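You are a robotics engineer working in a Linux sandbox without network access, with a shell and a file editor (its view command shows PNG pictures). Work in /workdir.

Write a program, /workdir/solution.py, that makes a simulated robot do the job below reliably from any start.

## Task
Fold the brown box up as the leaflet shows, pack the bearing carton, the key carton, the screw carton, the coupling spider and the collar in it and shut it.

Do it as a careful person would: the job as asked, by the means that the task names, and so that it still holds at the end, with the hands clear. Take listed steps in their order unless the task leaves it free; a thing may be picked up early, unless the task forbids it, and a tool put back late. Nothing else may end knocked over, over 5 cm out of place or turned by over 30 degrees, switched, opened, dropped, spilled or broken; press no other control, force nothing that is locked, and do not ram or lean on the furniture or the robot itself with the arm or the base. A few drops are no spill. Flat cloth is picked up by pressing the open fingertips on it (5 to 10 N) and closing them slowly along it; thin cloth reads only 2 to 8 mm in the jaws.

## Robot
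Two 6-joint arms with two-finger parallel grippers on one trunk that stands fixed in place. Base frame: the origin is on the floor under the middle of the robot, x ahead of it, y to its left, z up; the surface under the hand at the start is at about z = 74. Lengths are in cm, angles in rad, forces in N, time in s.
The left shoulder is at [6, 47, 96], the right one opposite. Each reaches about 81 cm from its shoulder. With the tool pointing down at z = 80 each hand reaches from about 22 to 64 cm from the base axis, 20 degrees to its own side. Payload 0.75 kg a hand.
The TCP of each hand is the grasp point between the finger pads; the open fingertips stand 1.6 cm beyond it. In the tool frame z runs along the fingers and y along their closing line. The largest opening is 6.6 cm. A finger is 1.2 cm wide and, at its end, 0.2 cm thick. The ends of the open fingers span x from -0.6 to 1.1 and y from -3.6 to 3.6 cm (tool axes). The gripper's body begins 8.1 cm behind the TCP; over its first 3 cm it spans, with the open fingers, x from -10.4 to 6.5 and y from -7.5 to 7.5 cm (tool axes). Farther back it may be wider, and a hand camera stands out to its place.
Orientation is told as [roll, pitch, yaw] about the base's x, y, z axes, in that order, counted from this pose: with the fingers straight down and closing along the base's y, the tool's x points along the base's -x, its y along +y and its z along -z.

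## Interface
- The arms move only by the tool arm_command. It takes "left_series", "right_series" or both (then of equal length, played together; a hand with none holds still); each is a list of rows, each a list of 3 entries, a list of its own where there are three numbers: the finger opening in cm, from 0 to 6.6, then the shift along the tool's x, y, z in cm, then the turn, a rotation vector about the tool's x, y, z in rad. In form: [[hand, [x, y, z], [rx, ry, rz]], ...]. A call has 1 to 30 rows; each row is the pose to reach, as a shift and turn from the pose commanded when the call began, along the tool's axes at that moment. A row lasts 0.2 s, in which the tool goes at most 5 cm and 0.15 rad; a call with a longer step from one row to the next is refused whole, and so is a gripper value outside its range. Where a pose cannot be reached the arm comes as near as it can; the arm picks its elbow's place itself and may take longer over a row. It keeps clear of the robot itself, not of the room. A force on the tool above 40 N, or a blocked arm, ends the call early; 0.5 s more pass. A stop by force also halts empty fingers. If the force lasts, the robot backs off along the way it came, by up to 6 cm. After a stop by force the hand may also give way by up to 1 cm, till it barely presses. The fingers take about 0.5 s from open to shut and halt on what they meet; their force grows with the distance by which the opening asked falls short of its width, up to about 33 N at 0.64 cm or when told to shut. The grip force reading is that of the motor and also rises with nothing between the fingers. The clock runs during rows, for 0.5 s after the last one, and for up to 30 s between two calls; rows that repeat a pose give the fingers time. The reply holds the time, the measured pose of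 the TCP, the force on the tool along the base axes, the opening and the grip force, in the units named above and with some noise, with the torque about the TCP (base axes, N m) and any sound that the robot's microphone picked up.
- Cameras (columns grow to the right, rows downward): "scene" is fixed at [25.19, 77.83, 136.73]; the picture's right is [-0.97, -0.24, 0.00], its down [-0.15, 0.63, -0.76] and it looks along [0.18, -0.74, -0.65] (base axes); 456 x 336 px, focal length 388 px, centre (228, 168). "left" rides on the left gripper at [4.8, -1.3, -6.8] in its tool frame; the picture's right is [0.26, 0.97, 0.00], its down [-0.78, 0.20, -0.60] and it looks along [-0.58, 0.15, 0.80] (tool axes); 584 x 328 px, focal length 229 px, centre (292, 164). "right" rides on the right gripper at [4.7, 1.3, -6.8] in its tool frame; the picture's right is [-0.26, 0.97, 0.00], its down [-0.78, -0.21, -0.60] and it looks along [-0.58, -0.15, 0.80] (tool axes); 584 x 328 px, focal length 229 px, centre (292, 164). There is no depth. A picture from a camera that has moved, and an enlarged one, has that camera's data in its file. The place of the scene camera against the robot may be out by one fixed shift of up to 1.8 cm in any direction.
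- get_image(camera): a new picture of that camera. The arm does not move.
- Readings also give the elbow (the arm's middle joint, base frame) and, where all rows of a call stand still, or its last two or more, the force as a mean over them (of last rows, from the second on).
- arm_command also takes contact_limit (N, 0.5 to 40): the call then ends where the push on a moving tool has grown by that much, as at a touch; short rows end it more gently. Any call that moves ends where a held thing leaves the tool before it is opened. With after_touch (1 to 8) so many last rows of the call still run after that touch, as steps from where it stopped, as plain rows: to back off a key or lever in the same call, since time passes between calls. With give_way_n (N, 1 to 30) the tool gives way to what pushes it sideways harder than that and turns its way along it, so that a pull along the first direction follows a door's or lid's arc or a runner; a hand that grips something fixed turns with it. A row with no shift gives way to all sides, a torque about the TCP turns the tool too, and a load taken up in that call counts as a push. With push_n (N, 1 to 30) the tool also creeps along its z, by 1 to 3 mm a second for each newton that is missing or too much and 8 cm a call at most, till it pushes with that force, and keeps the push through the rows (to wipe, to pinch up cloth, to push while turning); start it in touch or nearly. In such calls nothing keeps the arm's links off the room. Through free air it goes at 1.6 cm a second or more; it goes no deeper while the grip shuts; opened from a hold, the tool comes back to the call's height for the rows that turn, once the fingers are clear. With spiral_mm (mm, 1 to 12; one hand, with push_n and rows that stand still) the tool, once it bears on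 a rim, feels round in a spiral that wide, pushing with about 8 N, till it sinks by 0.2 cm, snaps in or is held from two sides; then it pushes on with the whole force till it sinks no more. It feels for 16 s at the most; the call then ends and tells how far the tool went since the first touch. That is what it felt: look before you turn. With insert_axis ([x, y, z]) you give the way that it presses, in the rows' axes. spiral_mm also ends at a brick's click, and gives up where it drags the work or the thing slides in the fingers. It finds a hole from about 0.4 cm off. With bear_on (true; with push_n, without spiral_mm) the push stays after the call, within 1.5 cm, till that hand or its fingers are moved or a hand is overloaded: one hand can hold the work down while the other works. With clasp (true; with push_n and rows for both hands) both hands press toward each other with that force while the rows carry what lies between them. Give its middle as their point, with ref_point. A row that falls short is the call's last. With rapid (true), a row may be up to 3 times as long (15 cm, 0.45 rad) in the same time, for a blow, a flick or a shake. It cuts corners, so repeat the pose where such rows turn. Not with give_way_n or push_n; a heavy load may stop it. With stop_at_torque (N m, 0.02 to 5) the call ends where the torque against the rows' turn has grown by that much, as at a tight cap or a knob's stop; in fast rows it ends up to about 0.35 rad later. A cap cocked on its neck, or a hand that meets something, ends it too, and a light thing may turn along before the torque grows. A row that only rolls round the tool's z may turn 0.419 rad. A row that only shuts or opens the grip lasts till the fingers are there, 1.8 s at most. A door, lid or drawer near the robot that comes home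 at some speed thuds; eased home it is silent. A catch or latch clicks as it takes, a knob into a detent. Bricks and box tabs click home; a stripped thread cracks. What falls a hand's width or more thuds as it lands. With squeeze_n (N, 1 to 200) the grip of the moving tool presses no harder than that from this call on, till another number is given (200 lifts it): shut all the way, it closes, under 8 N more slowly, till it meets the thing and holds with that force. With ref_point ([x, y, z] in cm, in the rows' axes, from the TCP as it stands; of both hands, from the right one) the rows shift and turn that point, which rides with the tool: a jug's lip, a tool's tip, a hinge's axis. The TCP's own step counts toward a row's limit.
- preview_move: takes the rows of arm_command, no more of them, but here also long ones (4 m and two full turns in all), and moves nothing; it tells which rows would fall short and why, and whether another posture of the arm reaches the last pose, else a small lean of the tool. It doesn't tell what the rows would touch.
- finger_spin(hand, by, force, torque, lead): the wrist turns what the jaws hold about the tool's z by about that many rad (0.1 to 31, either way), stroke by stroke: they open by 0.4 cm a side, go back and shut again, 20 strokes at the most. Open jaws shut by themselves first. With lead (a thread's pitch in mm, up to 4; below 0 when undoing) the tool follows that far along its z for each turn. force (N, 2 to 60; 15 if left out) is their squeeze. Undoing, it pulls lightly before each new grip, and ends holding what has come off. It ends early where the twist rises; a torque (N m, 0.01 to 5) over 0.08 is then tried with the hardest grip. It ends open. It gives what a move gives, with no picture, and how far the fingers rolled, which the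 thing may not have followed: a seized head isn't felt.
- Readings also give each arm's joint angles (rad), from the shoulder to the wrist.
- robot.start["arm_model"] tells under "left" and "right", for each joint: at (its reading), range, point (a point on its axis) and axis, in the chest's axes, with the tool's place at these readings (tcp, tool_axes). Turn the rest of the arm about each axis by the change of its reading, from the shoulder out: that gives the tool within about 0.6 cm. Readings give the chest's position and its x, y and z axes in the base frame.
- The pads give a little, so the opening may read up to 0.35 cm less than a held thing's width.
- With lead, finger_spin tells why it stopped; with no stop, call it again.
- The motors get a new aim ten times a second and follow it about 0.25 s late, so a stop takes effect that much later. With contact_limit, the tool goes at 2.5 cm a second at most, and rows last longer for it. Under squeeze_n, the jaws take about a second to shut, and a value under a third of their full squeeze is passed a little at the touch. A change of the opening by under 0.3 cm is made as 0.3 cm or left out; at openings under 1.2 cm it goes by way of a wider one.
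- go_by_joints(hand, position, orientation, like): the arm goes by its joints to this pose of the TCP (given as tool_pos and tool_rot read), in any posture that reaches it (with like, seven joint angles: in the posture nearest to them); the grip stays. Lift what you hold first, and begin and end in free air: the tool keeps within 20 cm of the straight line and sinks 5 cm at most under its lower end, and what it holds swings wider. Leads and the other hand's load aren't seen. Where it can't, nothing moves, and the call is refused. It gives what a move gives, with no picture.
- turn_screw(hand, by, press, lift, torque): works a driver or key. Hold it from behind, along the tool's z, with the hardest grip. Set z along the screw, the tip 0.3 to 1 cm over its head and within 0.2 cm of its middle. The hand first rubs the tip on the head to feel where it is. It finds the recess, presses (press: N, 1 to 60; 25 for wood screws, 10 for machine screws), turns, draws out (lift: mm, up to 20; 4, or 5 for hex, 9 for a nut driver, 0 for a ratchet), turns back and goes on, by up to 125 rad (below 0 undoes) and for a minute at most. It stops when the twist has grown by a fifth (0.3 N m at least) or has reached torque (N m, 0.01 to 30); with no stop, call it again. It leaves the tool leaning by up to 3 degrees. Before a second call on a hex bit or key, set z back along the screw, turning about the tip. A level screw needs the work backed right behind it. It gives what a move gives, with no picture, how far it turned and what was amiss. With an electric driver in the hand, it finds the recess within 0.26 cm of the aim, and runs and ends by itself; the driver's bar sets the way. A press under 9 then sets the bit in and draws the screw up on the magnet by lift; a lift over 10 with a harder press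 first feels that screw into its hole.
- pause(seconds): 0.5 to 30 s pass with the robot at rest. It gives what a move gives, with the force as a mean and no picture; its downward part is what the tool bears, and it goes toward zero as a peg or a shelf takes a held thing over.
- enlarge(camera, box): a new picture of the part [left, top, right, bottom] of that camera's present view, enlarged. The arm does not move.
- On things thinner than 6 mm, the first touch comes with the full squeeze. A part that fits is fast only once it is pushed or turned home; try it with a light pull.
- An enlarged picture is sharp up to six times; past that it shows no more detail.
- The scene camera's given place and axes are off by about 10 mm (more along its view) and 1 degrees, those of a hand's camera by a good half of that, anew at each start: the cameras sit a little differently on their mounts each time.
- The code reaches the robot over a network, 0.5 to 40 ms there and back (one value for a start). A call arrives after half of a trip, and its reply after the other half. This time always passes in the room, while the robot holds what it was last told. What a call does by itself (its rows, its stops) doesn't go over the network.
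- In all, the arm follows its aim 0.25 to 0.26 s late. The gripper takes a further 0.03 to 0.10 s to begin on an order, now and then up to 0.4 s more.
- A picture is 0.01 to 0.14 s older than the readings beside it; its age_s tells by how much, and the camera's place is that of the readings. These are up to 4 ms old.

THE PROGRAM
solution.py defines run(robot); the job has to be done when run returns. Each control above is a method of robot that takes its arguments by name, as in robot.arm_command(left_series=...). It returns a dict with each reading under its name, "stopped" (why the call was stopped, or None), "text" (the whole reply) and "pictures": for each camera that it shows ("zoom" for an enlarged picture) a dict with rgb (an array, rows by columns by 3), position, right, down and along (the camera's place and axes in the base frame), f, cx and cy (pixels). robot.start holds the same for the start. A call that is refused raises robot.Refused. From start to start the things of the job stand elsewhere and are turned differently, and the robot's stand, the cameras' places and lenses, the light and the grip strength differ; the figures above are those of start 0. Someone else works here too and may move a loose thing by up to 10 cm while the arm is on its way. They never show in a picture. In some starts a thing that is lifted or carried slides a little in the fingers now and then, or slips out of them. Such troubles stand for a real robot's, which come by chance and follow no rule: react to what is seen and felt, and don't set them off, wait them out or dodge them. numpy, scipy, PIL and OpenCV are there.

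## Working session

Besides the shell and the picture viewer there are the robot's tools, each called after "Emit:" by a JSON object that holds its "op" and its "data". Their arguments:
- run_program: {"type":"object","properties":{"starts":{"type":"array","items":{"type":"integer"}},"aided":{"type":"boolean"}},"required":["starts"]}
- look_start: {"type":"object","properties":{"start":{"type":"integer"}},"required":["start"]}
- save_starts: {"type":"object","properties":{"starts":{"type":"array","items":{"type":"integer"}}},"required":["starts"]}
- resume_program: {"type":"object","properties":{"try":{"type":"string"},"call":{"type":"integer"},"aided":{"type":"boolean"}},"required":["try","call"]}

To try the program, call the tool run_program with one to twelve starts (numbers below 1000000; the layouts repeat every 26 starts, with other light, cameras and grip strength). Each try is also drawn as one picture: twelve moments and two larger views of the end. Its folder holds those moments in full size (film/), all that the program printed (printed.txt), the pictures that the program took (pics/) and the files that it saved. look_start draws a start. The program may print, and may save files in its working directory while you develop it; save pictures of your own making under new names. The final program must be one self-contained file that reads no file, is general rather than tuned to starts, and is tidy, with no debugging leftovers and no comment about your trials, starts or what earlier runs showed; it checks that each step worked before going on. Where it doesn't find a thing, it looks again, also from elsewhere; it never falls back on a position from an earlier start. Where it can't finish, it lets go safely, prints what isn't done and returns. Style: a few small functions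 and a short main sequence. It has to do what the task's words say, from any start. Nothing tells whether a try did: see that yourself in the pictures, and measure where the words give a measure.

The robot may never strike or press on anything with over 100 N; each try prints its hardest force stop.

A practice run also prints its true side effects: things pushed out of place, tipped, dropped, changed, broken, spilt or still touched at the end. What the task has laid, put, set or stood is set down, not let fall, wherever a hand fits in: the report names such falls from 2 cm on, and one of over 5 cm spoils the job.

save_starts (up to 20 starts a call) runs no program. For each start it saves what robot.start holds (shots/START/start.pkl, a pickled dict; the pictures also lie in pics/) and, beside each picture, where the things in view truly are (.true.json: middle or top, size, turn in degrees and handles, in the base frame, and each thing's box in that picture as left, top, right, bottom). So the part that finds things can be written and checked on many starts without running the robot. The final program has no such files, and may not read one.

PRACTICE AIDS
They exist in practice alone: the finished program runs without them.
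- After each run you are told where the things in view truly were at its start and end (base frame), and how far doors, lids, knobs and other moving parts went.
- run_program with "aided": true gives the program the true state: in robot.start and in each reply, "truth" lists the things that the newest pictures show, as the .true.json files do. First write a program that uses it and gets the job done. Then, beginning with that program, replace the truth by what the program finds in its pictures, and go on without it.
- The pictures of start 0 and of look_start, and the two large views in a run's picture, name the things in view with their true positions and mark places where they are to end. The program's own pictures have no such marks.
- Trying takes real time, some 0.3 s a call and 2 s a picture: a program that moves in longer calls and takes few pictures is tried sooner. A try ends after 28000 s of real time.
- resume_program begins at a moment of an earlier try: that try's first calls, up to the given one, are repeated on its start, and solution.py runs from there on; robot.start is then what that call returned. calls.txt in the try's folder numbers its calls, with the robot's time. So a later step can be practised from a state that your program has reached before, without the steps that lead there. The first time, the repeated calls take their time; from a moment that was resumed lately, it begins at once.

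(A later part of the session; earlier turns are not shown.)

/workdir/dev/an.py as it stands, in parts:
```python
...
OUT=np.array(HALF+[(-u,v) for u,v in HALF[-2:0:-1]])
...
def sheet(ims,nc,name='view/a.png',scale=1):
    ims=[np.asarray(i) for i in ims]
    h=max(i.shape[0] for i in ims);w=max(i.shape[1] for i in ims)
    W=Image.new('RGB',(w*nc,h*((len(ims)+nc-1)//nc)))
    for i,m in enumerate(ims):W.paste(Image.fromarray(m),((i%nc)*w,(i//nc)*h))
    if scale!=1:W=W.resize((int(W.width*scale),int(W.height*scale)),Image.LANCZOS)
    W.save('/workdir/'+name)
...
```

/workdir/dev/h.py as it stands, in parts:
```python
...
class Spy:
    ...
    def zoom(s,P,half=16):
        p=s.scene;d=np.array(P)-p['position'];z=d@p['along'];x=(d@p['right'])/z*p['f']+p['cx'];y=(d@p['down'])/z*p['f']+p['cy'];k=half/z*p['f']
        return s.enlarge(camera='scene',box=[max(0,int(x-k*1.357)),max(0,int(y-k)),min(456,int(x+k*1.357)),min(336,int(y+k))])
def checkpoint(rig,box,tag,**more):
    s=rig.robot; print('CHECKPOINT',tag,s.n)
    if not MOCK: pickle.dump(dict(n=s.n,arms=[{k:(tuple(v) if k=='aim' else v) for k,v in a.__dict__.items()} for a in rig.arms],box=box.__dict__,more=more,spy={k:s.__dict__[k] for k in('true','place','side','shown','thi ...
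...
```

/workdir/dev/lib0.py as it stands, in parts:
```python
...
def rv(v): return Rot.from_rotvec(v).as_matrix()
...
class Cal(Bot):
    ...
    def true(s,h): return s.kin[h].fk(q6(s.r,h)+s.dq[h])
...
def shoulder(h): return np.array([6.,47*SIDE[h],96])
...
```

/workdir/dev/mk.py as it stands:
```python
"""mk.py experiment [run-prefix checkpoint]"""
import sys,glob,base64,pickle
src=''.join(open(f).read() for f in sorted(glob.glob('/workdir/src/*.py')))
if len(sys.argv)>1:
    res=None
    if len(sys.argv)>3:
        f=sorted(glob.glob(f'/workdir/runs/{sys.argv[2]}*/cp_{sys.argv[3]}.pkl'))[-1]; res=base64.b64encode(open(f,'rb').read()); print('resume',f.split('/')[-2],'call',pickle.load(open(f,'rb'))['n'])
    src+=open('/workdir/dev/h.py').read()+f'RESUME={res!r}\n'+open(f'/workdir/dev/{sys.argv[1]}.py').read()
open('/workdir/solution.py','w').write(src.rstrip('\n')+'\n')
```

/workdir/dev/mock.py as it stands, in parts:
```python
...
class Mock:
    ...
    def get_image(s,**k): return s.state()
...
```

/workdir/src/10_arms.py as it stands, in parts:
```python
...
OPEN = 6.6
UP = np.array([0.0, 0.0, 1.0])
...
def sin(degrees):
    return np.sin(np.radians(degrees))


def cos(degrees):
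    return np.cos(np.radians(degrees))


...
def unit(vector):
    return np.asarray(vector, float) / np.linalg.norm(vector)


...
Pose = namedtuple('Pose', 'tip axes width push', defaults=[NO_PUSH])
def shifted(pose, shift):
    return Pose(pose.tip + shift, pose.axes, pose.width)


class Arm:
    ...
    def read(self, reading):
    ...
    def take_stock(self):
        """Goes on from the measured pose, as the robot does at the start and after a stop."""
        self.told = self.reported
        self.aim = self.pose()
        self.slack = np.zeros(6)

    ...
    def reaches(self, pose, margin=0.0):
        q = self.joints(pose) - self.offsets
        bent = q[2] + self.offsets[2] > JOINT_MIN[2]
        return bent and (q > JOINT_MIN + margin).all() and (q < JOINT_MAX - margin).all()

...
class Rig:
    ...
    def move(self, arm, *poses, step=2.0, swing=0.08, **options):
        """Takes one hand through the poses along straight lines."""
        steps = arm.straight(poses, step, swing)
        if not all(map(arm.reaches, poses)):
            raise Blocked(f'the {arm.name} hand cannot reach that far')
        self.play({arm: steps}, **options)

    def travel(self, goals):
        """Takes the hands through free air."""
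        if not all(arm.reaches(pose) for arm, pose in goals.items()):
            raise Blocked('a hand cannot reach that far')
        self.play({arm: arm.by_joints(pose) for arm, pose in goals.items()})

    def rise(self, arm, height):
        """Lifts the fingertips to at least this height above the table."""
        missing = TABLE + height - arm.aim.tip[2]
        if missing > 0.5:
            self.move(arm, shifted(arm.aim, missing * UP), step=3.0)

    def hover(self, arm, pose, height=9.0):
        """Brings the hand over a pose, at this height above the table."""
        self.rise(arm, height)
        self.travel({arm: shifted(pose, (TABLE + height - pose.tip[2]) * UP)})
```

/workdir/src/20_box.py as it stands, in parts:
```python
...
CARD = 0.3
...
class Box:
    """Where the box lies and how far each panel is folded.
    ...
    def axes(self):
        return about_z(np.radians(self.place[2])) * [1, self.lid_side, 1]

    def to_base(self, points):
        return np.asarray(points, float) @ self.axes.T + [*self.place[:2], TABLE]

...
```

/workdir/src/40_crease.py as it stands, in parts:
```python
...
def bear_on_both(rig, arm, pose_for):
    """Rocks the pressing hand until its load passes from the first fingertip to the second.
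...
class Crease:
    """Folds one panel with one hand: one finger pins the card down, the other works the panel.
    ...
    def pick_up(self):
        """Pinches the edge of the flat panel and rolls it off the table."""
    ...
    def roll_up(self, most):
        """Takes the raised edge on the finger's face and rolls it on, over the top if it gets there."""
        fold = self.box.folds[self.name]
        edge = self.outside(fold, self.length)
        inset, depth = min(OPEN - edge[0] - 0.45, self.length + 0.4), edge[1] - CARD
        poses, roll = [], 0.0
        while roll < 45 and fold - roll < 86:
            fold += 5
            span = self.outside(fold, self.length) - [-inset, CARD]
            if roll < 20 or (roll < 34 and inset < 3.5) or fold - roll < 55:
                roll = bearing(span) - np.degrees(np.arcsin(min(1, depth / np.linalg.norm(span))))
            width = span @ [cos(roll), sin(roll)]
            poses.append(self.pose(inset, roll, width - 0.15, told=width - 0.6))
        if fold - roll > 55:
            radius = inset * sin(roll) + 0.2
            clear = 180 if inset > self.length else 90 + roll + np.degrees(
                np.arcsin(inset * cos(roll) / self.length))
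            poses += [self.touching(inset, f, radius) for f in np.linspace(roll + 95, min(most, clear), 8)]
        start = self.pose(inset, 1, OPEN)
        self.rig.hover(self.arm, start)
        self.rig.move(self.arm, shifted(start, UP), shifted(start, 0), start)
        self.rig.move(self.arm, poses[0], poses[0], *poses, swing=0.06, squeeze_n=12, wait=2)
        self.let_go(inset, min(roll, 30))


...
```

```bash
cd /workdir; cat dev/mock.py dev/geo.py dev/an.py dev/show.py; cat /tmp/b.py; ls runs/023_start17 runs/023_start17/*/ | head -60
```

```text
"""kinematic dry run of solution.py"""
import sys,pickle,runpy,inspect; sys.path.insert(0,'/workdir/dev')
from lib0 import *
from geo import gripper,cloud,cKDTree
CL={w:cloud(gripper(w),1.) for w in range(8)}
class Mock:
    def __init__(s,n):
        s.start=pickle.load(open(f'/workdir/shots/{n}/start.pkl','rb'));s.start['truth']=[];s.q={h:joints(s.start,h) for h in SIDE};s.w={h:6.6 for h in SIDE}
    def put(s,arms):
        for a in arms: s.q[a.name]=ik(a.name,*a.told)
    def state(s):
        r=dict(s.start);r['text']='clock'
        for h in SIDE:
            p,R=fk(h,s.q[h]);g=-SIDE[h];r[h+'_tool_pos']=p;r[h+'_tool_rot']=to_rpy(R);r[h+'_joint angles']=np.insert(s.q[h]*[g,1,1,g,1,g],2,0);r[h+'_width']=s.w[h]
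        return r
    def arm_command(s,**k):
        for h in SIDE:
            if h+'_series' in k:
                P=fk(h,s.q[h]);w,d,a=k[h+'_series'][-1];s.q[h]=iknear(h,P[0]+P[1]@d,P[1]@rv(a),s.q[h]);s.w[h]=w
        return s.state()
    def get_image(s,**k): return s.state()
    enlarge=pause=get_image
g=runpy.run_path('/workdir/solution.py');play=g['Rig'].play
def check(rig,paths,**k):
    worst=[99,99,9,99,0]
    for i in range(max(map(len,paths.values()))):
        C=[]
        for a in rig.arms:
            p=paths[a][min(i,len(paths[a])-1)] if a in paths else a.aim;c=CL[int(round(max(0,p.width)))];C.append((c-TIP)@p.axes.T+p.tip)
            if a in paths:
                worst[0]=min(worst[0],np.maximum(C[-1][:,0]-18,C[-1][:,2]-83.3).min());worst[3]=min(worst[3],C[-1][c[:,2]<-7,2].min()-74);q=a.joints(p)-a.offsets;worst[2]=min(worst[2],q[4]);worst[4]=max(worst[4],q[1])
        worst[1]=min(worst[1],cKDTree(C[0]).query(C[1][::2],distance_upper_bound=5)[0].min())
    if worst[0]<1.2 or worst[1]<2 or worst[2]<.22 or worst[3]<1.2 or worst[4]>1.12: print('call',rig.robot.n+1,[f.function for f in inspect.stack(0)[1:6] if f.function not in('play','move','travel')][:2],'platform %.1f hands %.1f q5 %.2f body z %.1f q2 %.2f'%tuple(worst))
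    return play(rig,paths,**k)
g['Rig'].play=check
g['run'](Mock(int(sys.argv[1])))
"""offline geometry: gripper, box, renderer"""
import numpy as np, cv2
from scipy.spatial import ConvexHull, cKDTree
from scipy.spatial.transform import Rotation as Rot
from PIL import Image
def rv(v): return Rot.from_rotvec(v).as_matrix()
def cub(x0,x1,y0,y1,z0,z1): return np.array([[x,y,z] for x in(x0,x1) for y in(y0,y1) for z in(z0,z1)],float)
def gripper(w):
    """convex parts in the tool frame (TCP origin)"""
    P=[]
    for s in(1,-1):
        f=[]
        for z,x0,x1,y0,y1 in((1.6,-.1,.8,0,.15),(-3.4,-2.2,1.7,.35,2.3),(-4.9,-2.7,2.7,.45,2.6),(-5.6,-2.4,2.4,.5,2.6)):
            f+=[[x,s*(w/2+y),z] for x in(x0,x1) for y in(y0,y1)]
        P.append(np.array(f))
    for s in(1,-1): P.append(cub(-1.9,1.9,s*(w/2+.6),s*(w/2+2.6),-8.1,-5.6))
    P+=[cub(-3,3,-7.5,7.5,-10.6,-8.1),cub(3,6.5,-2.3,2.3,-9.9,-7.2),cub(-11.2,-3,-2.3,2.3,-13.6,-9.2),cub(-3.7,2.5,-2.5,2.5,-21,-10.6)]
    return P
def faces(P):
    H=ConvexHull(P);return [P[s] for s in H.simplices]
def cloud(parts,d=.5):
    o=[]
    for P in parts:
        for t in faces(P):
            n=max(1,int(max(np.linalg.norm(t-np.roll(t,1,0),axis=1))/d))
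            a,b=np.meshgrid(np.arange(n+1),np.arange(n+1));k=a+b<=n
            o.append(t[0]+a[k,None]/n*(t[1]-t[0])+b[k,None]/n*(t[2]-t[0]))
    o=np.vstack(o);return o[np.unique(np.round(o/(d*.6)),axis=0,return_index=True)[1]]
def mir(p): return [(-u,v) for u,v in p[::-1]]
def sym(p): return p+mir(p)
FE=[(8.54,-8.32),(8.54,-14.13),(11.8,-14.13),(12.8,-12.13),(12.8,-8.32)];BE=[(12.8,8.32),(12.8,11.88),(11.8,13.85),(8.55,13.85),(8.55,8.32)]
SD=[(8.15,-8.32),(13,-8.32),(13,8.32),(8.15,8.32)];WG=[(7.7,14.08),(8.6,14.3),(9.25,14.7),(10.18,15.66),(10.97,16.9),(11.8,18.47),(11.8,27.55),(7.7,29.1)]
PAN={'floor':(None,0,0,sym([(8.15,-8.65),(8.15,8.65)])),'rs':('floor',(8.15,0),(0,-1),SD),'ls':('floor',(-8.15,0),(0,1),mir(SD)),
'rfe':('rs',(0,-8.32),(-1,0),FE),'lfe':('ls',(0,-8.32),(-1,0),mir(FE)),'rbe':('rs',(0,8.32),(1,0),BE),'lbe':('ls',(0,8.32),(1,0),mir(BE)),
'fw':('floor',(0,-8.65),(-1,0),sym([(8.3,-13.46),(8.3,-8.65)])),'wt':('fw',(0,-13.46),(-1,0),sym([(7.93,-14.12),(7.93,-13.46)])),'iw':('wt',(0,-14.12),(-1,0),sym([(7.56,-18.5),(7.93,-14.12)])),
'bw':('floor',(0,8.65),(1,0),sym([(8.18,8.65),(8.18,13.45)])),'lid':('bw',(0,13.45),(1,0),sym([(7.7,13.45),(7.7,29.75)])),'flap':('lid',(0,29.75),(1,0),sym([(7.3,29.75),(6.1,33.72)])),
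'rw':('lid',(7.7,0),(0,-1),WG),'lw':('lid',(-7.7,0),(0,1),mir(WG))}
def frames(ang):
    T={}
    for n,(par,pv,ax,poly) in PAN.items():
        if par is None:T[n]=(np.eye(3),np.array([0,0,.15]));continue
        R,t=T[par];Q=rv(np.array([*ax,0.])*np.radians(ang.get(n,0)));p=np.array([*pv,0.]);T[n]=(R@Q,t+R@(p-Q@p))
    return T
def boxparts(ang):
    T=frames(ang);return {n:np.array([[u,v,z] for u,v in PAN[n][3] for z in(-.15,.15)])@T[n][0].T+T[n][1] for n in PAN}
def render(items,az,el,c,scale=11,size=(440,360)):
    az,el=np.radians([az,el]);d=np.array([np.cos(az)*np.cos(el),np.sin(az)*np.cos(el),np.sin(el)]);r=np.array([-np.sin(az),np.cos(az),0]);up=np.cross(d,r)
    W,H=size;im=np.full((H,W,3),235,np.uint8);Z=np.full((H,W),-1e9);ID=np.zeros((H,W));L=np.array([.3,.5,.8])
    for k,(P,col) in enumerate(items):
        Hh=ConvexHull(P)
        for s,e in zip(Hh.simplices,Hh.equations):
            n=e[:3]
            if n@d<=1e-3:continue
            t=P[s]-c;x=np.c_[t@r*scale+W/2,H/2-t@up*scale];m=np.zeros((H,W),np.uint8);cv2.fillConvexPoly(m,np.round(x*16).astype(np.int32),1,shift=4)
            yy,xx=np.nonzero(m);z=(n@t[0]-(xx-W/2)/scale*(n@r)-(H/2-yy)/scale*(n@up))/(n@d);z=np.clip(z,(t@d).min(),(t@d).max());g=z>Z[yy,xx]
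            Z[yy[g],xx[g]]=z[g];im[yy[g],xx[g]]=np.clip(np.array(col)*(.7+.2*(n@L)+.15*(n@d)),0,255);ID[yy[g],xx[g]]=k+1
    e=(ID!=np.roll(ID,1,0))|(ID!=np.roll(ID,1,1));im[e]=im[e]//2
    return im
import sys; sys.path.insert(0,'/workdir/dev')
from lib0 import *
from PIL import Image
HALF=[(0,-18.5),(2.72,-18.5),(2.95,-18.8),(6.0,-18.8),(6.27,-18.5),(7.56,-18.5),(7.93,-14.12),(7.93,-13.45),(8.3,-13.45),(8.32,-9.1),(8.19,-8.65),(8.19,-8.33),(8.53,-8.33),(8.55,-14.13),(11.8,-14.13),(12.8,-12.13),(12.8,-8.33),(13.0,-8.33),(13.0,8.32),(12.82,8.32),(12.82,11.88),(11.8,13.85),(8.57,13.85),(8.55,8.32),(8.18,8.32),(8.18,13.45),(7.82,13.45),(7.82,14.08),(8.6,14.3),(9.25,14.7),(10.18,15.66),(10.97,16.9),(11.8,18.47),(11.8,27.55),(7.85,29.05),(7.82,29.75),(7.3,29.75),(6.1,33.72),(0,33.72)]
OUT=np.array(HALF+[(-u,v) for u,v in HALF[-2:0:-1]])
def proj(p,P):
    d=P-p['position'];z=d@p['along']
    return np.stack([(d@p['right'])/z*p['f']+p['cx']-.5,(d@p['down'])/z*p['f']+p['cy']-.5],-1),z
def dense(poly,step=.25):
    P=[];N=[]
    for a,b in zip(poly,np.roll(poly,-1,0)):
        L=np.linalg.norm(b-a);n=max(1,int(L/step));t=(b-a)/L
        for i in range(n):P.append(a+(b-a)*(i+.5)/n);N.append([t[1],-t[0]])
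    return np.array(P),np.array(N)
def truebox(tr):
    th={t['name']:t for t in tr};b=th['brown box'];y=np.radians(b['yaw'])
    return np.array(b['centre'][:2]+[74.]),y
def sheet(ims,nc,name='view/a.png',scale=1):
    ims=[np.asarray(i) for i in ims]
    h=max(i.shape[0] for i in ims);w=max(i.shape[1] for i in ims)
    W=Image.new('RGB',(w*nc,h*((len(ims)+nc-1)//nc)))
    for i,m in enumerate(ims):W.paste(Image.fromarray(m),((i%nc)*w,(i//nc)*h))
    if scale!=1:W=W.resize((int(W.width*scale),int(W.height*scale)),Image.LANCZOS)
    W.save('/workdir/'+name)
from scipy.optimize import least_squares
from scipy import ndimage as ndi
from scipy.spatial import cKDTree
SLOT=[np.array([(2.63,-8.15),(2.63,-7.66),(6.36,-7.66),(6.36,-8.15)]),np.array([(-6.36,-8.15),(-6.36,-7.66),(-2.63,-7.66),(-2.63,-8.15)])]
def cardness(rgb):
    f=rgb.astype(np.float32);R,G,B=f[...,0],f[...,1],f[...,2]
    s=R+G+B+30
    m=((R-B)/s>.07)&((R-B)/s<.3)&((G-B)/(R-B+1e-3)>.4)&((G-B)/(R-B+1e-3)<.75)&(R>70)
    return m
def edgepts(p):
    rgb=p['rgb'];m=cardness(cv2.GaussianBlur(rgb,(0,0),.7))
    m=cv2.morphologyEx(m.astype(np.uint8),cv2.MORPH_OPEN,np.ones((3,3)))
    dark=cv2.morphologyEx((rgb.max(2)<55).astype(np.uint8),cv2.MORPH_OPEN,np.ones((9,9)))
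    dark=cv2.dilate(dark,np.ones((13,13)))
    cs,_=cv2.findContours(m,cv2.RETR_LIST,cv2.CHAIN_APPROX_NONE)
    x=np.vstack([c[:,0] for c in cs if len(c)>25]);h,w=m.shape
    x=x[(x[:,0]>3)&(x[:,0]<w-4)&(x[:,1]>3)&(x[:,1]<h-4)];x=x[dark[x[:,1],x[:,0]]==0]
    g=cv2.GaussianBlur(rgb[...,0].astype(np.float32),(0,0),.8)
    gx,gy=cv2.Sobel(g,-1,1,0),cv2.Sobel(g,-1,0,1)
    n=-np.c_[gx[x[:,1],x[:,0]],gy[x[:,1],x[:,0]]];L=np.linalg.norm(n,axis=1);k=L>40;x=x[k];n=n[k]/L[k,None]
    t=np.arange(-2,2.01,.25);X=x[:,None]+t[None,:,None]*n[:,None]
    G=ndi.map_coordinates(np.hypot(gx,gy),[X[...,1],X[...,0]],order=3)
    return x+t[G.argmax(1)][:,None]*n,n
MP,MN=[np.vstack(a) for a in zip(dense(OUT,.05),dense(SLOT[0],.05),dense(SLOT[1],.05))]
def moved(p,x,piv):
    R=rv(x[3:]);q=dict(p)
    for k in('right','down','along'):q[k]=R@p[k]
    q['position']=piv+R@(p['position']-piv)+x[:3];return q
def fitcam(p,c,y,piv):
    e,n=edgepts(p);Rz=rv([0,0,y]);W=np.c_[MP,np.full(len(MP),.3)]@Rz.T+c;WN=np.c_[MN,np.zeros(len(MN))]@Rz.T
    WT=np.cross([0,0,1],WN);best=None
    for trial in range(5):
      x=np.r_[0,0,0,np.random.randn(3)*.04*(trial>0)]
      for sc in[30,20,20,12,12,8,5,3,2,1,1,.7]:
        q=moved(p,x,piv);a,z=proj(q,W);t=proj(q,W+.01*WT)[0]-a;b=proj(q,W+.01*WN)[0]-a
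        m=np.c_[t[:,1],-t[:,0]];m/=np.linalg.norm(m,axis=1)[:,None];m*=np.sign((m*b).sum(1))[:,None]
        ok=np.where(z>2)[0];d,i=cKDTree(np.c_[a[ok],m[ok]*sc*2]).query(np.c_[e,n*sc*2]);i=ok[i]
        w=1/(1+(d/sc)**2)
        def f(x): return np.r_[((proj(moved(p,x,piv),W[i])[0]-e)*m[i]).sum(1)*w/sc**.5,x[:3]/.6*2,x[3:]/.06*2]
        s=least_squares(f,x,max_nfev=3);x=s.x
      sc=(d<1.2).mean()
      if best is None or sc>best[1]+.01:best=(x,sc,np.sqrt(np.diag(np.linalg.inv(s.jac.T@s.jac))),(W[i][d<1.2],e[d<1.2],m[i][d<1.2]))
      if sc>.75:break
    return best
import sys; sys.path.insert(0,'/workdir/dev')
from an import *
import glob
d=sorted(glob.glob('/workdir/runs/*'))[-1] if sys.argv[1]=='-' else sorted(glob.glob('/workdir/runs/'+sys.argv[1]+'*'))[-1]
fs=[f for f in sorted(glob.glob(d+'/pics/*.png')) if '/000_' not in f and any(k in f.split('/')[-1] for k in sys.argv[2].split(','))]
fs=eval('fs['+sys.argv[3]+']') if ':' in sys.argv[3] else [fs[int(i)] for i in sys.argv[3].split(',')]
ims=[]
for f in fs:
    im=np.array(Image.open(f).convert('RGB'));im=((im/255.)**.75*255).astype(np.uint8)
    if im.shape[1]>456 and any('zoom' in g or 'scene' in g for g in fs): im=np.ascontiguousarray(im[:,64:520])
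    cv2.putText(im,f.split('/')[-1][:-4],(4,14),0,.5,(255,255,0),1);ims.append(im)
sheet(ims,int(sys.argv[4]) if len(sys.argv)>4 else 4,scale=float(sys.argv[5]) if len(sys.argv)>5 else .75)
import sys; sys.path.insert(0,'/workdir/dev')
from an import *
res=pickle.load(open('/tmp/res.pkl','rb'))
def cam(kin,r,h,dq,mt):
    p=r['pictures'][h];q=q6(r,h);a,A=kin.fk(q);b,B=kin.fk(q+dq)
    Rm=rv(mt[3:]);o=dict(p)
    for k in('right','down','along'):o[k]=B@Rm@A.T@p[k]
    o['position']=b+B@(A.T@(p['position']-a)+mt[:3]);return o,b-a
for s in res:
  st,_=pickle.load(open(f'runs/006_start{s}/log.pkl','rb'))
  for h in('left','right'):
    kin=Kin(st['arm_model'][h]);D=[d for d in res[s] if d[0]==h and d[3]>.56]
    for mode in(0,1):
      def f(x,rep=False):
        out=[]
        for j,(k,r,_,sc,sd,(W,e,m),cmd) in enumerate(D):
            dq=x[:6]+(x[12+6*j:18+6*j] if mode else 0)
            o,d=cam(kin,r,h,dq,x[6:12]);out.append(((proj(o,W[::6])[0]-e[::6])*m[::6]).sum(1))
        if rep:return np.array([np.sqrt((o**2).mean()) for o in out])
        return np.concatenate(out+[x[:6]/.1,x[6:9]/.3,x[9:12]/.01,x[12:]/.01])
      S=least_squares(f,np.zeros(12+mode*6*len(D)),loss='soft_l1');x=S.x
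      print(s,h,mode,np.degrees(x[:6]),x[6:9],np.degrees(x[9:12]),f(x,True))
      if mode and s==17: print(np.degrees(x[12:].reshape(-1,6)))
runs/023_start17:
calls.txt
film
film.png
log.pkl
out.txt
pics
printed.txt
solution.py

runs/023_start17/film/:
00_0s.png
01_14s.png
02_26s.png
03_39s.png
04_49s.png
05_62s.png
06_67s.png
07_82s.png
08_98s.png
09_111s.png
10_130s.png
11_142s.png

runs/023_start17/pics/:
000_left.json
000_left.png
000_right.json
000_right.png
000_scene.json
000_scene.png
014_right.json
014_right.png
016_right.json
016_right.png
035_right.json
035_right.png
095_right.json
095_right.png
```

View /workdir/start0/pics/000_scene.png

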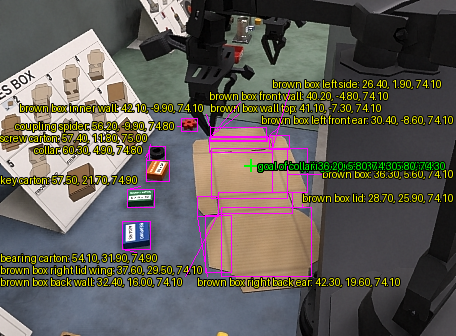

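```bash
cd /workdir; cat shots/17/pics/*scene.true.json | python -c "
import json,sys
d=json.load(sys.stdin)
for t in (d if isinstance(d,list) else d.get('things',d)): print(json.dumps(t)[:420])
"
```

```text
{"name": "brown box", "centre": [34.8, 2.0, 74.1], "size": [16.3, 17.3, 0.3], "yaw": 2.0, "tilt": 0, "foot_top_z": [74.0, 74.3], "box": [216, 172, 289, 222]}
{"name": "bearing carton", "centre": [59.6, 17.3, 74.9], "size": [5.2, 5.2, 1.8], "yaw": -93.0, "tilt": 0, "foot_top_z": [74.0, 75.8], "box": [121, 205, 153, 229]}
{"name": "brown box inside", "top": [34.8, 2.2, 74.3], "size": [13.6, 13.6], "yaw": 2.0}
{"name": "key carton", "centre": [54.4, 9.2, 74.9], "size": [5.6, 3.6, 1.8], "yaw": -106.0, "tilt": 0, "foot_top_z": [74.0, 75.8], "box": [158, 188, 184, 210]}
{"name": "screw carton", "centre": [57.0, -0.6, 75.0], "size": [5.0, 4.0, 2.0], "yaw": 59.0, "tilt": 0, "foot_top_z": [74.0, 76.0], "box": [163, 165, 187, 184]}
{"name": "coupling spider", "centre": [59.1, -12.1, 74.8], "size": [4.4, 3.9, 1.6], "yaw": 162.0, "tilt": 0, "foot_top_z": [74.0, 75.6], "box": [175, 147, 189, 159]}
{"name": "collar", "centre": [57.5, -25.2, 74.8], "size": [4.0, 4.0, 1.6], "yaw": -1.0, "tilt": 0, "foot_top_z": [74.0, 75.6], "box": [194, 128, 206, 138]}
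{"name": "brown box inner wall", "centre": [35.5, -14.5, 74.1], "handles": [[35.5, -16.0, 74.1]], "moves": "turns", "axis": [-1.0, -0.04, 0.0], "pivot": [35.4, -12.1, 74.1], "now": 0.0, "shut_open": [90.0, 0.0], "box": [234, 154, 289, 167]}
{"name": "brown box wall top", "centre": [35.4, -11.8, 74.1], "moves": "turns", "axis": [-1.0, -0.04, 0.0], "pivot": [35.3, -11.4, 74.1], "now": -0.0, "shut_open": [90.0, 0.0], "box": [234, 162, 289, 168]}
{"name": "brown box front wall", "centre": [35.2, -9.0, 74.1], "moves": "turns", "axis": [-1.0, -0.04, 0.0], "pivot": [35.1, -6.6, 74.1], "now": -0.0, "shut_open": [90.0, 0.0], "box": [229, 163, 290, 178]}
{"name": "brown box left front ear", "centre": [24.7, -9.7, 74.1], "handles": [[25.8, -11.9, 74.1]], "moves": "turns", "axis": [-1.0, -0.04, 0.0], "pivot": [24.5, -6.7, 74.1], "now": -0.0, "shut_open": [90.0, 0.0], "box": [290, 167, 307, 181]}
{"name": "brown box lid", "centre": [33.8, 23.6, 74.1], "moves": "turns", "axis": [1.0, 0.04, 0.0], "pivot": [34.2, 15.5, 74.1], "now": 0.0, "shut_open": [90.0, 0.0], "box": [193, 226, 281, 298]}
{"name": "brown box back wall", "centre": [34.3, 13.1, 74.1], "moves": "turns", "axis": [1.0, 0.04, 0.0], "pivot": [34.4, 10.7, 74.1], "now": -0.0, "shut_open": [90.0, 0.0], "box": [211, 212, 284, 236]}
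{"name": "brown box right front ear", "centre": [45.8, -8.7, 74.1], "handles": [[45.5, -11.0, 74.1]], "moves": "turns", "axis": [-1.0, -0.04, 0.0], "pivot": [45.7, -5.8, 74.1], "now": -0.0, "shut_open": [90.0, 0.0], "box": [213, 160, 232, 173]}
{"name": "brown box right lid wing", "centre": [43.4, 24.4, 74.1], "handles": [[44.7, 25.5, 74.1]], "moves": "turns", "axis": [0.04, -1.0, 0.0], "pivot": [41.5, 24.0, 74.1], "now": 0.0, "shut_open": [90.0, 0.0], "box": [177, 228, 212, 282]}
{"name": "brown box right back ear", "centre": [44.8, 13.5, 74.1], "handles": [[44.3, 15.5, 74.1]], "moves": "turns", "axis": [1.0, 0.04, 0.0], "pivot": [45.0, 10.8, 74.1], "now": 0.0, "shut_open": [90.0, 0.0], "box": [193, 209, 214, 228]}
```

```bash
cd /workdir; cat > dev/lay.py <<'E'
import sys,json,glob; sys.path.insert(0,'/workdir/dev')
from an import *
def load(n):
    th={}
    for f in glob.glob(f'/workdir/shots/{n}/pics/*.true.json'):
        d=json.load(open(f))
        for t in (d if isinstance(d,list) else d['things']): th[t['name']]=t
    return th
COL={'bearing carton':(0,60,220),'key carton':(0,150,0),'screw carton':(240,120,0),'coupling spider':(220,0,0),'collar':(0,0,0)}
if __name__=='__main__':
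  ims=[]
  for n in range(26):
    th=load(n);im=np.full((130,220,3),255,np.uint8);k=2
    px=lambda P:np.round(np.c_[(55-np.array(P)[:,1])*k,(78-np.array(P)[:,0])*k]*8).astype(np.int32)
    b=th['brown box'];R=rv([0,0,np.radians(b['yaw'])])[:2,:2]
    cv2.fillPoly(im,[px(OUT@R.T+b['centre'][:2])],(200,170,120),cv2.LINE_AA,3)
    cv2.polylines(im,[px(OUT+[37.5,-10])],True,(120,120,120),1,cv2.LINE_AA,3)
    for s in(1,-1):
        a=np.linspace(0,6.3,90);cv2.polylines(im,[px(np.c_[6+60*np.cos(a),47*s+60*np.sin(a)])],False,(180,200,255),1,cv2.LINE_AA,3)
    for name,c in COL.items():
        if name not in th: print(n,'no',name);continue
        t=th[name];R=rv([0,0,np.radians(t['yaw'])])[:2,:2];cv2.fillPoly(im,[px(np.array([[1,1],[1,-1],[-1,-1],[-1,1]])*t['size'][:2]/2@R.T+t['centre'][:2])],c,cv2.LINE_AA,3)
    cv2.line(im,(0,116),(220,116),(0,0,0));cv2.rectangle(im,(0,0),(219,129),(0,0,0));cv2.putText(im,str(n),(3,14),0,.5,(0,0,0));ims.append(im)
  sheet(ims,6)
E
python dev/lay.py; cat runs/023_start17/out.txt | cut -c1-150 | head -70
```

```text
1 no coupling spider
1 park l e[-0.1 -0.3 0.2] F[5 -2 0] w6.61 g0 @34.8 2.0 2.0
9 drag r e[-0.3 0.1 -0.1] F[4 5 -2] w6.61 g0 @34.6 -3.8 0.3
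inner wall
22 pick_up r e[-0.4 -0.1 -0.3] F[-4 -4 22] w6.13 g12 
23 pick_up r e[-0.6 -0.7 -0.5] F[-6 -9 25] w4.90 g9 iw=47 wt=6
24 let_go r e[-0.1 0.1 0.2] F[2 3 -4] w6.61 g0 iw=19 wt=1 @34.7 -3.0 0.9
far side
36 pick_up r e[-0.1 0.1 -0.4] F[4 5 18] w5.94 g13 
37 pick_up r e[-0.2 -0.3 -1.0] F[3 5 18] w3.50 g0 fs=13 @34.4 -3.3 -0.2
38 let_go r e[-0.1 -0.1 -0.4] F[0 -1 -2] w6.61 g0 @34.0 -3.5 -0.5
42 roll_up r e[-0.2 -0.1 -0.4] F[2 0 27] w6.55 g0 
43 roll_up r e[0.5 -0.5 -0.4] F[5 3 22] w4.79 g5 fs=66 @33.6 -3.6 -1.4
44 let_go r e[0.0 -0.2 -0.2] F[-0 -0 -3] w6.58 g0 fs=31 @33.1 -3.9 -1.0
48 roll_up r e[-0.2 -0.2 -0.4] F[-0 -2 26] w6.52 g0 
49 roll_up r e[0.5 -0.4 -0.1] F[4 4 22] w1.15 g0 fs=134
50 roll_up r e[0.4 -0.4 -0.3] F[5 3 21] w0.98 g4 ffe=-8 fbe=-8 fs=138
51 let_go r e[-0.1 -0.1 -0.3] F[2 1 -3] w6.55 g0 ffe=-1 fbe=-0 fs=77 @32.5 -4.1 -1.5
55 roll_up r e[-0.2 -0.4 -0.4] F[-1 -2 26] w6.50 g0 
56 roll_up r e[0.3 -0.4 -0.3] F[-2 -3 24] w5.10 g9 fs=93
57 let_go r e[-0.1 -0.3 -0.3] F[2 1 -3] w6.61 g0 fs=77 @32.2 -4.1 -1.4
61 roll_up r e[-0.3 -0.3 -0.4] F[1 0 25] w6.58 g0 
62 roll_up r e[0.2 -0.5 -0.4] F[-1 -3 22] w5.04 g9 fs=93
63 let_go r e[-0.1 -0.3 -0.2] F[1 2 -3] w6.55 g0 fs=77 @31.9 -4.2 -1.7
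72 drag r e[-0.4 0.1 -0.1] F[2 2 -0] w6.55 g0 @34.5 -6.8 0.3
near side
77 bear_on_both r e[0.3 -0.1 4.2] F[1 -1 2] w6.55 g0  right hand out of reach, approached as far as the arm can: row 3 (row 3: the arm would meet the 
x,spy)
         ~~~~~^^^^^^^^^^^^^
  File "solution.py", line 496, in trial
    fold(front,'near side',(-8.15,-1),(-1,0),4.85,(0,-1),85,165)
    ~~~~^^^^^^^^^^^^^^^^^^^^^^^^^^^^^^^^^^^^^^^^^^^^^^^^^^^^^^^^
  File "solution.py", line 491, in fold
    c.pick_up() if f<6 else c.roll_up(most)
    ~~~~~~~~~^^
  File "solution.py", line 367, in pick_up
    lift = bear_on_both(self.rig, self.arm, standing)
  File "solution.py", line 319, in bear_on_both
    rig.move(arm, shifted(pose_for(lift), UP), shifted(pose_for(lift), 0), pose_for(lift))
    ~~~~~~~~^^^^^^^^^^^^^^^^^^^^^^^^^^^^^^^^^^^^^^^^^^^^^^^^^^^^^^^^^^^^^^^^^^^^^^^^^^^^^^
  File "solution.py", line 217, in move
    self.play({arm: steps}, **options)
    ~~~~~~~~~^^^^^^^^^^^^^^^^^^^^^^^^^
  File "solution.py", line 210, in play
    raise Blocked(reply['stopped'] or 'a pose was out of reach')
<run_path>.Blocked: a pose was out of reach
```

View /workdir/view/a.png

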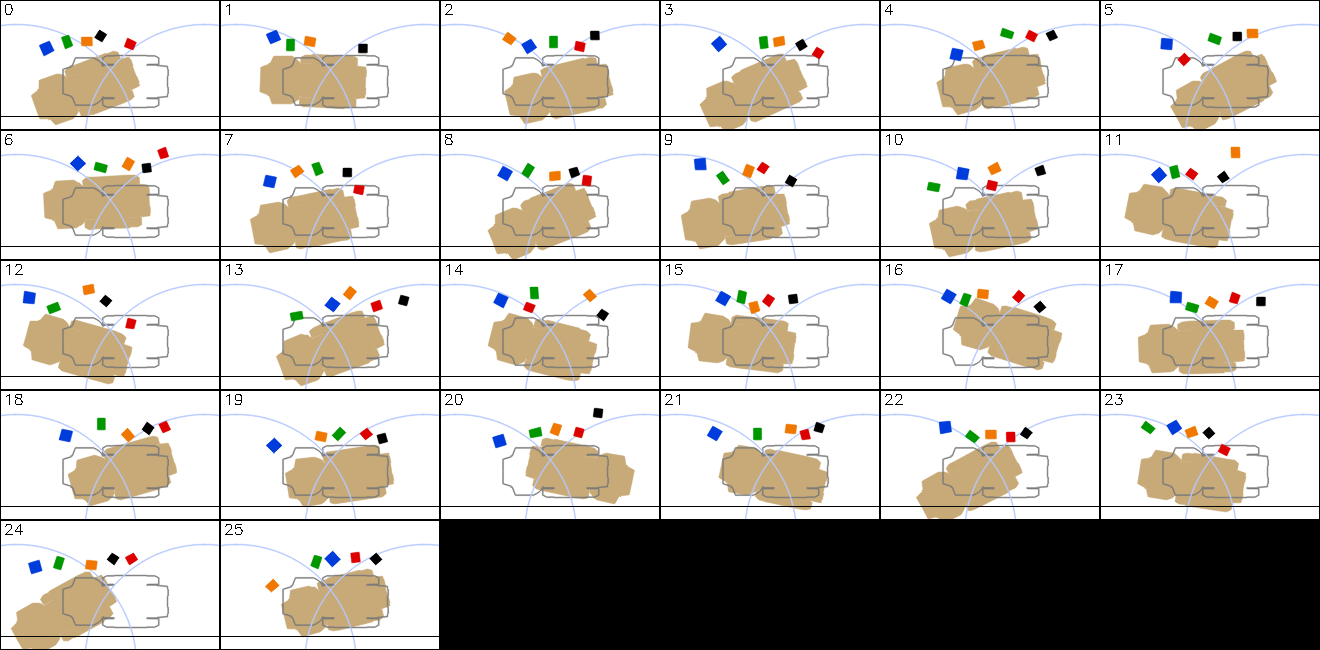

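```bash
cd /workdir; python - <<'E'
import re
s=open('src/40_crease.py').read()
s=s.replace("""        inset, depth = min(OPEN - edge[0] - 0.45, self.length + 0.4), edge[1] - CARD
        poses, roll = [], 0.0
""","""        inset = min(OPEN - edge[0] - 0.45, self.length + 0.4)
        depth = min(edge[1] - CARD, self.length - 2.3)
        poses, roll = [], 0.0
""")
s=s.replace("""self.rig.move(self.arm, poses[0], poses[0], *poses,""","""self.rig.move(self.arm, poses[0], poses[0], *poses,""")
open('src/40_crease.py','w').write(s)
E
cat > src/35_hold.py <<'E'

# ------------------------------------------------------------------------------------- holding

def pressing(box, spot, lean, camera, lift, force):
    """Both open fingertips on the flat card, side by side along u, leaning toward v."""
    pose = box.pose([*spot, CARD], [lift / OPEN, sin(lean), -cos(lean)], [0, camera, 0], OPEN,
                    -force * UP)
    return pose._replace(tip=pose.tip + 0.45 * np.sign(pose.axes[2, 0]) * pose.axes[:, 0])


def hold(rig, box, arm, spot, lean, camera, force=20.0):
    rig.hover(arm, pressing(box, spot, lean, camera, 0, 0))
    return bear_on_both(rig, arm, lambda lift: pressing(box, spot, lean, camera, lift, force))


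def drag(rig, box, arm, goal, spot, lean, camera):
    lift = hold(rig, box, arm, spot, lean, camera, 15)
    rig.move(arm, pressing(box, spot, lean, camera, lift, 12),
             pressing(Box(goal, box.lid_side), spot, lean, camera, lift, 12), step=1.0, swing=0.04)
    box.place = np.array(goal, float)
    rig.rise(arm, 9)
E
cat > src/50_walls.py <<'E'

# --------------------------------------------------------------------------------------- walls

def leaning(arm, tip, camera, width, least=0.0):
    """The most upright pose that reaches this point, leaning away from the shoulder."""
    away = unit((tip - arm.shoulder) * [1, 1, 0])
    for lean in np.arange(least, 45, 2.0):
        z = sin(lean) * away - cos(lean) * UP
        y = unit(np.cross(z, camera))
        pose = Pose(tip, np.c_[np.cross(y, z), y, z], width)
        if arm.reaches(pose, 0.1):
            break
    return pose


def sweep_ear(rig, box, arm, where, end):
    """Pushes an ear round its hinge with the closed fingers, far enough to spring back square."""
    s, side = (1 if where == 'far' else -1), box.folds[where + ' side']
    rising, inward = np.array([s * cos(side), 0, sin(side)]), np.array([-s * sin(side), 0, cos(side)])
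    along = np.array([0, 1 if end == 'back' else -1, 0])
    hinge = np.array([8.15 * s, 0, CARD / 2]) + 8.32 * along + 3.0 * rising

    def behind(fold, gap):
        tip = (hinge + 3.5 * (cos(fold) * along + sin(fold) * inward)
               + gap * (sin(fold) * along - cos(fold) * inward))
        return leaning(arm, box.to_base(tip), box.axes @ -along, 0)

    start = behind(box.folds[f'{where} {end} ear'], 2.3)
    rig.hover(arm, start)
    rig.move(arm, start, *[behind(fold, 0.9) for fold in range(0, 161, 10)], step=1.5)
    rig.move(arm, *[behind(fold, 0.9) for fold in range(150, 60, -20)], step=1.5, wait=0)
    rig.rise(arm, 9)


def roll_front(rig, box, arm):
    """Raises the front wall, rolls the inner wall over the ears and pinches the two together."""
    def pose(v, z, roll, width, told=None):
        across = np.array([0, cos(roll), sin(roll)])
        return box.pose([0, v, z] - width / 2 * across, [0, sin(roll), -cos(roll)], [-1, 0, 0],
                        width if told is None else told)

    start = pose(-20.2, 0.35, 45, 0)
    rig.hover(arm, start)
    rig.move(arm, shifted(start, UP), start, pose(-16.2, 0.5, 45, 0), step=1.0)
    rig.move(arm, *[pose(-8.65 - radius * cos(angle), radius * sin(angle), 45, min(4.1, (angle - 15) / 10))
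                    for angle, radius in zip(range(15, 101, 10), np.linspace(7.2, 7.8, 9))])
    for fold, roll in ((45, 45), (60, 45), (75, 38), (90, 30), (105, 22), (120, 15), (135, 10), (150, 5), (165, 2)):
        v = -8.65 + 0.66 * sin(fold / 2) + 2.6 * sin(fold) - 0.15 * cos(fold)
        z = 4.96 + 0.66 * cos(fold / 2) + 2.6 * cos(fold) + 0.15 * sin(fold)
        rig.move(arm, pose(v, z, roll, 4.1 if fold < 70 else (v + 8.9) / cos(roll)))
    rig.move(arm, pose(-7.84, 2.0, 0, 0.96, 0), wait=4)
E
cat > dev/t0.py <<'E'
DQ17={'left':[2.68,0.68,-1.18,-6.29,0.96,-2.56],'right':[-0.54,1.23,-2.01,-0.66,3.41,1.63]}
def tlook(rig,box,cam=None):
    s=rig.robot
    if cam: s.get_image(camera=cam)
    if not MOCK: box.place=s.place.copy(); box.folds.update(s.true)
def start17(rig):
    for a in rig.arms: a.offsets=np.radians(DQ17[a.name])*[-a.side,1,1,-a.side,1,-a.side]; a.take_stock()
    return Box([34.8,2,2.45],1)
def park(rig,box,arm):
    s=arm.side*box.lid_side; rig.rise(arm,9); rig.travel({arm:box.pose([0,30 if s>0 else -16,20],[0,0,-1],[0,s,0],OPEN)})
def fold(rig,box,arm,name,hinge,out,L,cam,least,most=180):
    c=Crease(rig,box,arm,name,hinge,out,L,cam); print(name)
    for i in range(5):
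        rig.hover(arm,c.pose(1,0,OPEN)); tlook(rig,box,arm.name if i==0 else None); f=box.folds[name]
        if f>=least: break
        c.pick_up() if f<6 else c.roll_up(most)
        box.folds[name]=14 if f<6 else 35 if f<25 else 77 if f<60 else 95
E
sed -i "s#+open(f'/workdir/dev/{sys.argv\[1\]}.py').read()#+open('/workdir/dev/t0.py').read()+open(f'/workdir/dev/{sys.argv[1]}.py').read()#" dev/mk.py
cat > dev/t1.py <<'E'
def trial(rig,box,spy):
    box=start17(rig); back,front=rig.arms
    park(rig,box,back)
    drag(rig,box,front,[34,-8,0],(0,-4),12,-1); tlook(rig,box,"right")
    fold(rig,box,front,'far side',(8.15,-1),(1,0),4.85,(0,-1),70,142)
    drag(rig,box,front,[38,-8,0],(0,-2),10,-1); tlook(rig,box)
    checkpoint(rig,box,'far')
    fold(rig,box,front,'near side',(-8.15,-1),(-1,0),4.85,(0,-1),70,142)
    fold(rig,box,front,'inner wall',(0,-14.12),(0,-1),4.38,(-1,0),12)
    park(rig,box,front); checkpoint(rig,box,'sides')
    tlook(rig,box,'right')
    hold(rig,box,back,(0,12),-10,-1); tlook(rig,box)
    for where in('far','near'): sweep_ear(rig,box,front,where,'front'); tlook(rig,box)
    park(rig,box,back); tlook(rig,box,'left')
    hold(rig,box,front,(0,-11),10,1); tlook(rig,box)
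    for where in('far','near'): sweep_ear(rig,box,back,where,'back'); tlook(rig,box)
    park(rig,box,front); park(rig,box,back); tlook(rig,box,'left'); tlook(rig,box,'right'); checkpoint(rig,box,'ears')
    hold(rig,box,back,(0,3.5),-35,-1); tlook(rig,box)
    roll_front(rig,box,front)
    spy.zoom(box.to_base([0,0,3]))
E
python dev/mk.py t1; python dev/mock.py 17
```

```text
far side
CHECKPOINT far 31
near side
inner wall
CHECKPOINT sides 62
CHECKPOINT ears 97
```

Emit:
{"op": "run_program", "data": {"starts": [17], "aided": true}}

```text
start 17: the program ran to its end; ended at 105 s after 59 calls; force stops 0; side effects: none; picture: runs/025_start17/film.png
truly, at the start (base frame, cm): brown box middle [34.8, 2.0, 74.1], turned 2.0 degrees; bearing carton middle [59.6, 17.3, 74.9], turned -93.0 degrees; brown box inside top [34.8, 2.2, 74.3], turned 2.0 degrees; key carton middle [54.4, 9.2, 74.9], turned -106.0 degrees; screw carton middle [57.0, -0.6, 75.0], turned 59.0 degrees; coupling spider middle [59.1, -12.1, 74.8], turned 162.0 degrees; collar middle [57.5, -25.2, 74.8], turned -1.0 degrees; brown box inner wall middle [35.5, -14.5, 74.1], turned to 0.0 degrees (shut 90.0, open 0.0); brown box wall top middle [35.4, -11.8, 74.1], turned to -0.0 degrees (shut 90.0, open 0.0); brown box front wall middle [35.2, -9.0, 74.1], turned to -0.0 degrees (shut 90.0, open 0.0); brown box left front ear middle [24.7, -9.7, 74.1], turned to -0.0 degrees (shut 90.0, open 0.0); brown box lid middle [33.8, 23.6, 74.1], turned to 0.0 degrees (shut 90.0, open 0.0); brown box back wall middle [34.3, 13.1, 74.1], turned to -0.0 degrees (shut 90.0, open 0.0); brown box right front ear middle [45.8, -8.7, 74.1], turned to -0.0 degrees (shut 90.0, open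 0.0); brown box right lid wing middle [43.4, 24.4, 74.1], turned to 0.0 degrees (shut 90.0, open 0.0); brown box right back ear middle [44.8, 13.5, 74.1], turned to 0.0 degrees (shut 90.0, open 0.0)
truly, at the end (base frame, cm): brown box middle [36.4, -7.0, 74.1], turned 2.0 degrees; bearing carton middle [59.6, 17.3, 74.9], turned -93.0 degrees; brown box inside top [36.4, -6.8, 74.3], turned 2.0 degrees; key carton middle [54.4, 9.2, 74.9], turned -106.0 degrees; screw carton middle [57.0, -0.6, 75.0], turned 59.0 degrees; coupling spider middle [59.1, -12.1, 74.8], turned 162.0 degrees; collar middle [57.5, -25.2, 74.8], turned -1.0 degrees; brown box left side middle [25.9, -7.5, 74.2], turned to 0.5 degrees (shut 90.0, open 0.0); brown box left front ear middle [26.4, -18.7, 74.2], turned to 0.2 degrees (shut 90.0, open 0.0); brown box left back ear middle [25.4, 3.5, 74.2], turned to 0.2 degrees (shut 90.0, open 0.0); brown box front wall middle [36.9, -18.1, 74.2], turned to 0.0 degrees (shut 90.0, open 0.0); yellow hex key middle [30.5, 41.5, 80.0], turned -90.0 degrees; brown box back wall middle [35.9, 4.1, 74.1], turned to -0.0 degrees (shut 90.0, open 0.0); brown box wall top middle [37.0, -20.8, 74.2], turned to -0.0 degrees (shut 90.0, open 0.0); brown box inner wall middle [37.1, -23.5, 74.2], turned to -0.0 degrees (shut 90.0, open 0.0); brown box right side middle [45.2, -6.6, 76.5], turned to 73.6 degrees (shut 90.0, open 0.0)
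truly, parts that move: brown box inner wall turns from 90 (shut) to 0 (open) degrees: 0 at the start, 0 to 0 on the way, -0 at the end; brown box wall top turns from 90 (shut) to 0 (open) degrees: -0 at the start, -0 to -0 on the way, -0 at the end; brown box front wall turns from 90 (shut) to 0 (open) degrees: -0 at the start, -0 to 0.3 on the way, 0 at the end; brown box left front ear turns from 90 (shut) to 0 (open) degrees: -0 at the start, -0 to 0.3 on the way, 0.2 at the end; brown box lid turns from 90 (shut) to 0 (open) degrees: 0 at the start, 0 to 0 on the way, 0 at the end; brown box back wall turns from 90 (shut) to 0 (open) degrees: -0 at the start, -0 to 0.7 on the way, -0 at the end; brown box right front ear turns from 90 (shut) to 0 (open) degrees: -0 at the start, -1.8 to -0 on the way, -1.2 at the end; brown box right lid wing turns from 90 (shut) to 0 (open) degrees: 0 at the start, 0 to 0 on the way, 0 at the end
```

```bash
cd /workdir; cat > o <<'E'
#!/bin/sh
cut -c1-${2:-200} $(ls -d runs/${1:-}* | tail -1)/out.txt
E
chmod +x o; ./o
```

```text
1 park l e[-0.1 -0.2 0.3] F[5 -2 0] w6.61 g0 @34.8 2.0 2.0
10 drag r e[-0.6 0.2 -0.3] F[3 6 4] w6.61 g0 @33.9 -5.3 1.0
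far side
23 pick_up r e[-0.0 0.0 -0.3] F[7 8 17] w6.13 g12 
24 pick_up r e[-0.4 -0.1 -0.9] F[3 5 19] w3.58 g0 fs=10 @33.8 -5.6 0.3
25 let_go r e[-0.2 0.1 -0.3] F[-0 0 -4] w6.61 g0 @33.5 -5.8 0.0
29 roll_up r e[-0.3 -0.3 -0.5] F[-1 -1 26] w6.55 g0 
30 roll_up r e[0.5 -0.4 -0.4] F[6 5 21] w4.82 g2 fs=62 @33.0 -5.9 -0.9
31 let_go r e[0.0 -0.2 -0.2] F[0 -1 -4] w6.55 g0 fs=29 @32.6 -6.2 -0.7
35 roll_up r e[-0.2 -0.2 -0.4] F[4 3 26] w6.52 g0 
36 roll_up r e[0.3 -0.3 -0.3] F[7 5 20] w4.00 g4 fs=91
37 let_go r e[0.0 -0.1 -0.2] F[-1 -1 -3] w6.61 g0 fs=44 @32.0 -6.4 -1.2
41 roll_up r e[-0.2 -0.3 -0.4] F[2 1 25] w6.55 g0 
42 roll_up r e[0.2 -0.3 -0.2] F[-0 -0 26] w1.82 g1 fs=135
43 let_go r e[-0.0 0.0 -0.1] F[1 1 -3] w6.61 g0 fs=74 @31.6 -6.5 -1.5
54 drag r e[-1.6 0.9 -0.2] F[-10 -3 14] w6.50 g0 @36.2 -6.8 2.4
CHECKPOINT far 55
near side
59 bear_on_both r e[0.3 -0.0 0.8] F[1 1 2] w6.61 g0  right hand out of reach, approached as far as the arm can: row 5 (row 5: the arm would meet the robot's body; short by 0.5 cm and 0.0 rad)
FAILED a pose was out of reach ['run', 'trial', 'fold', 'pick_up', 'bear_on_both', 'move', 'play']
```

```bash
cd /workdir; python - <<'E'
s=open('src/35_hold.py').read()
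a=s.index('def drag')
s=s[:a]+'''def drag(rig, box, arm, goal, spot, lean, camera):
    lift = hold(rig, box, arm, spot, lean, camera, 15)
    a, b = (pressing(at, spot, lean, camera, lift, 12) for at in (box, Box(goal, box.lid_side)))
    push = a.push + 7 * unit(b.tip - a.tip)
    rig.move(arm, a._replace(push=push), b._replace(push=push), b, step=1.0, swing=0.04)
    box.place = np.array(goal, float)
    rig.rise(arm, 9)
'''
open('src/35_hold.py','w').write(s)
s=open('dev/t1.py').read()
a=s.index("    checkpoint(rig,box,'far')")
open('dev/t2.py','w').write('''def trial(rig,box,spy):
    back,front=rig.arms
    drag(rig,box,front,[38.5,-9,0],(0,-2),10,-1); tlook(rig,box)
'''+s[a:])
E
python dev/mk.py t2 025 far; python dev/mock.py 17
```

```text
resume 025_start17 call 55
CHECKPOINT far 59
near side
inner wall
CHECKPOINT sides 90
CHECKPOINT ears 125
```

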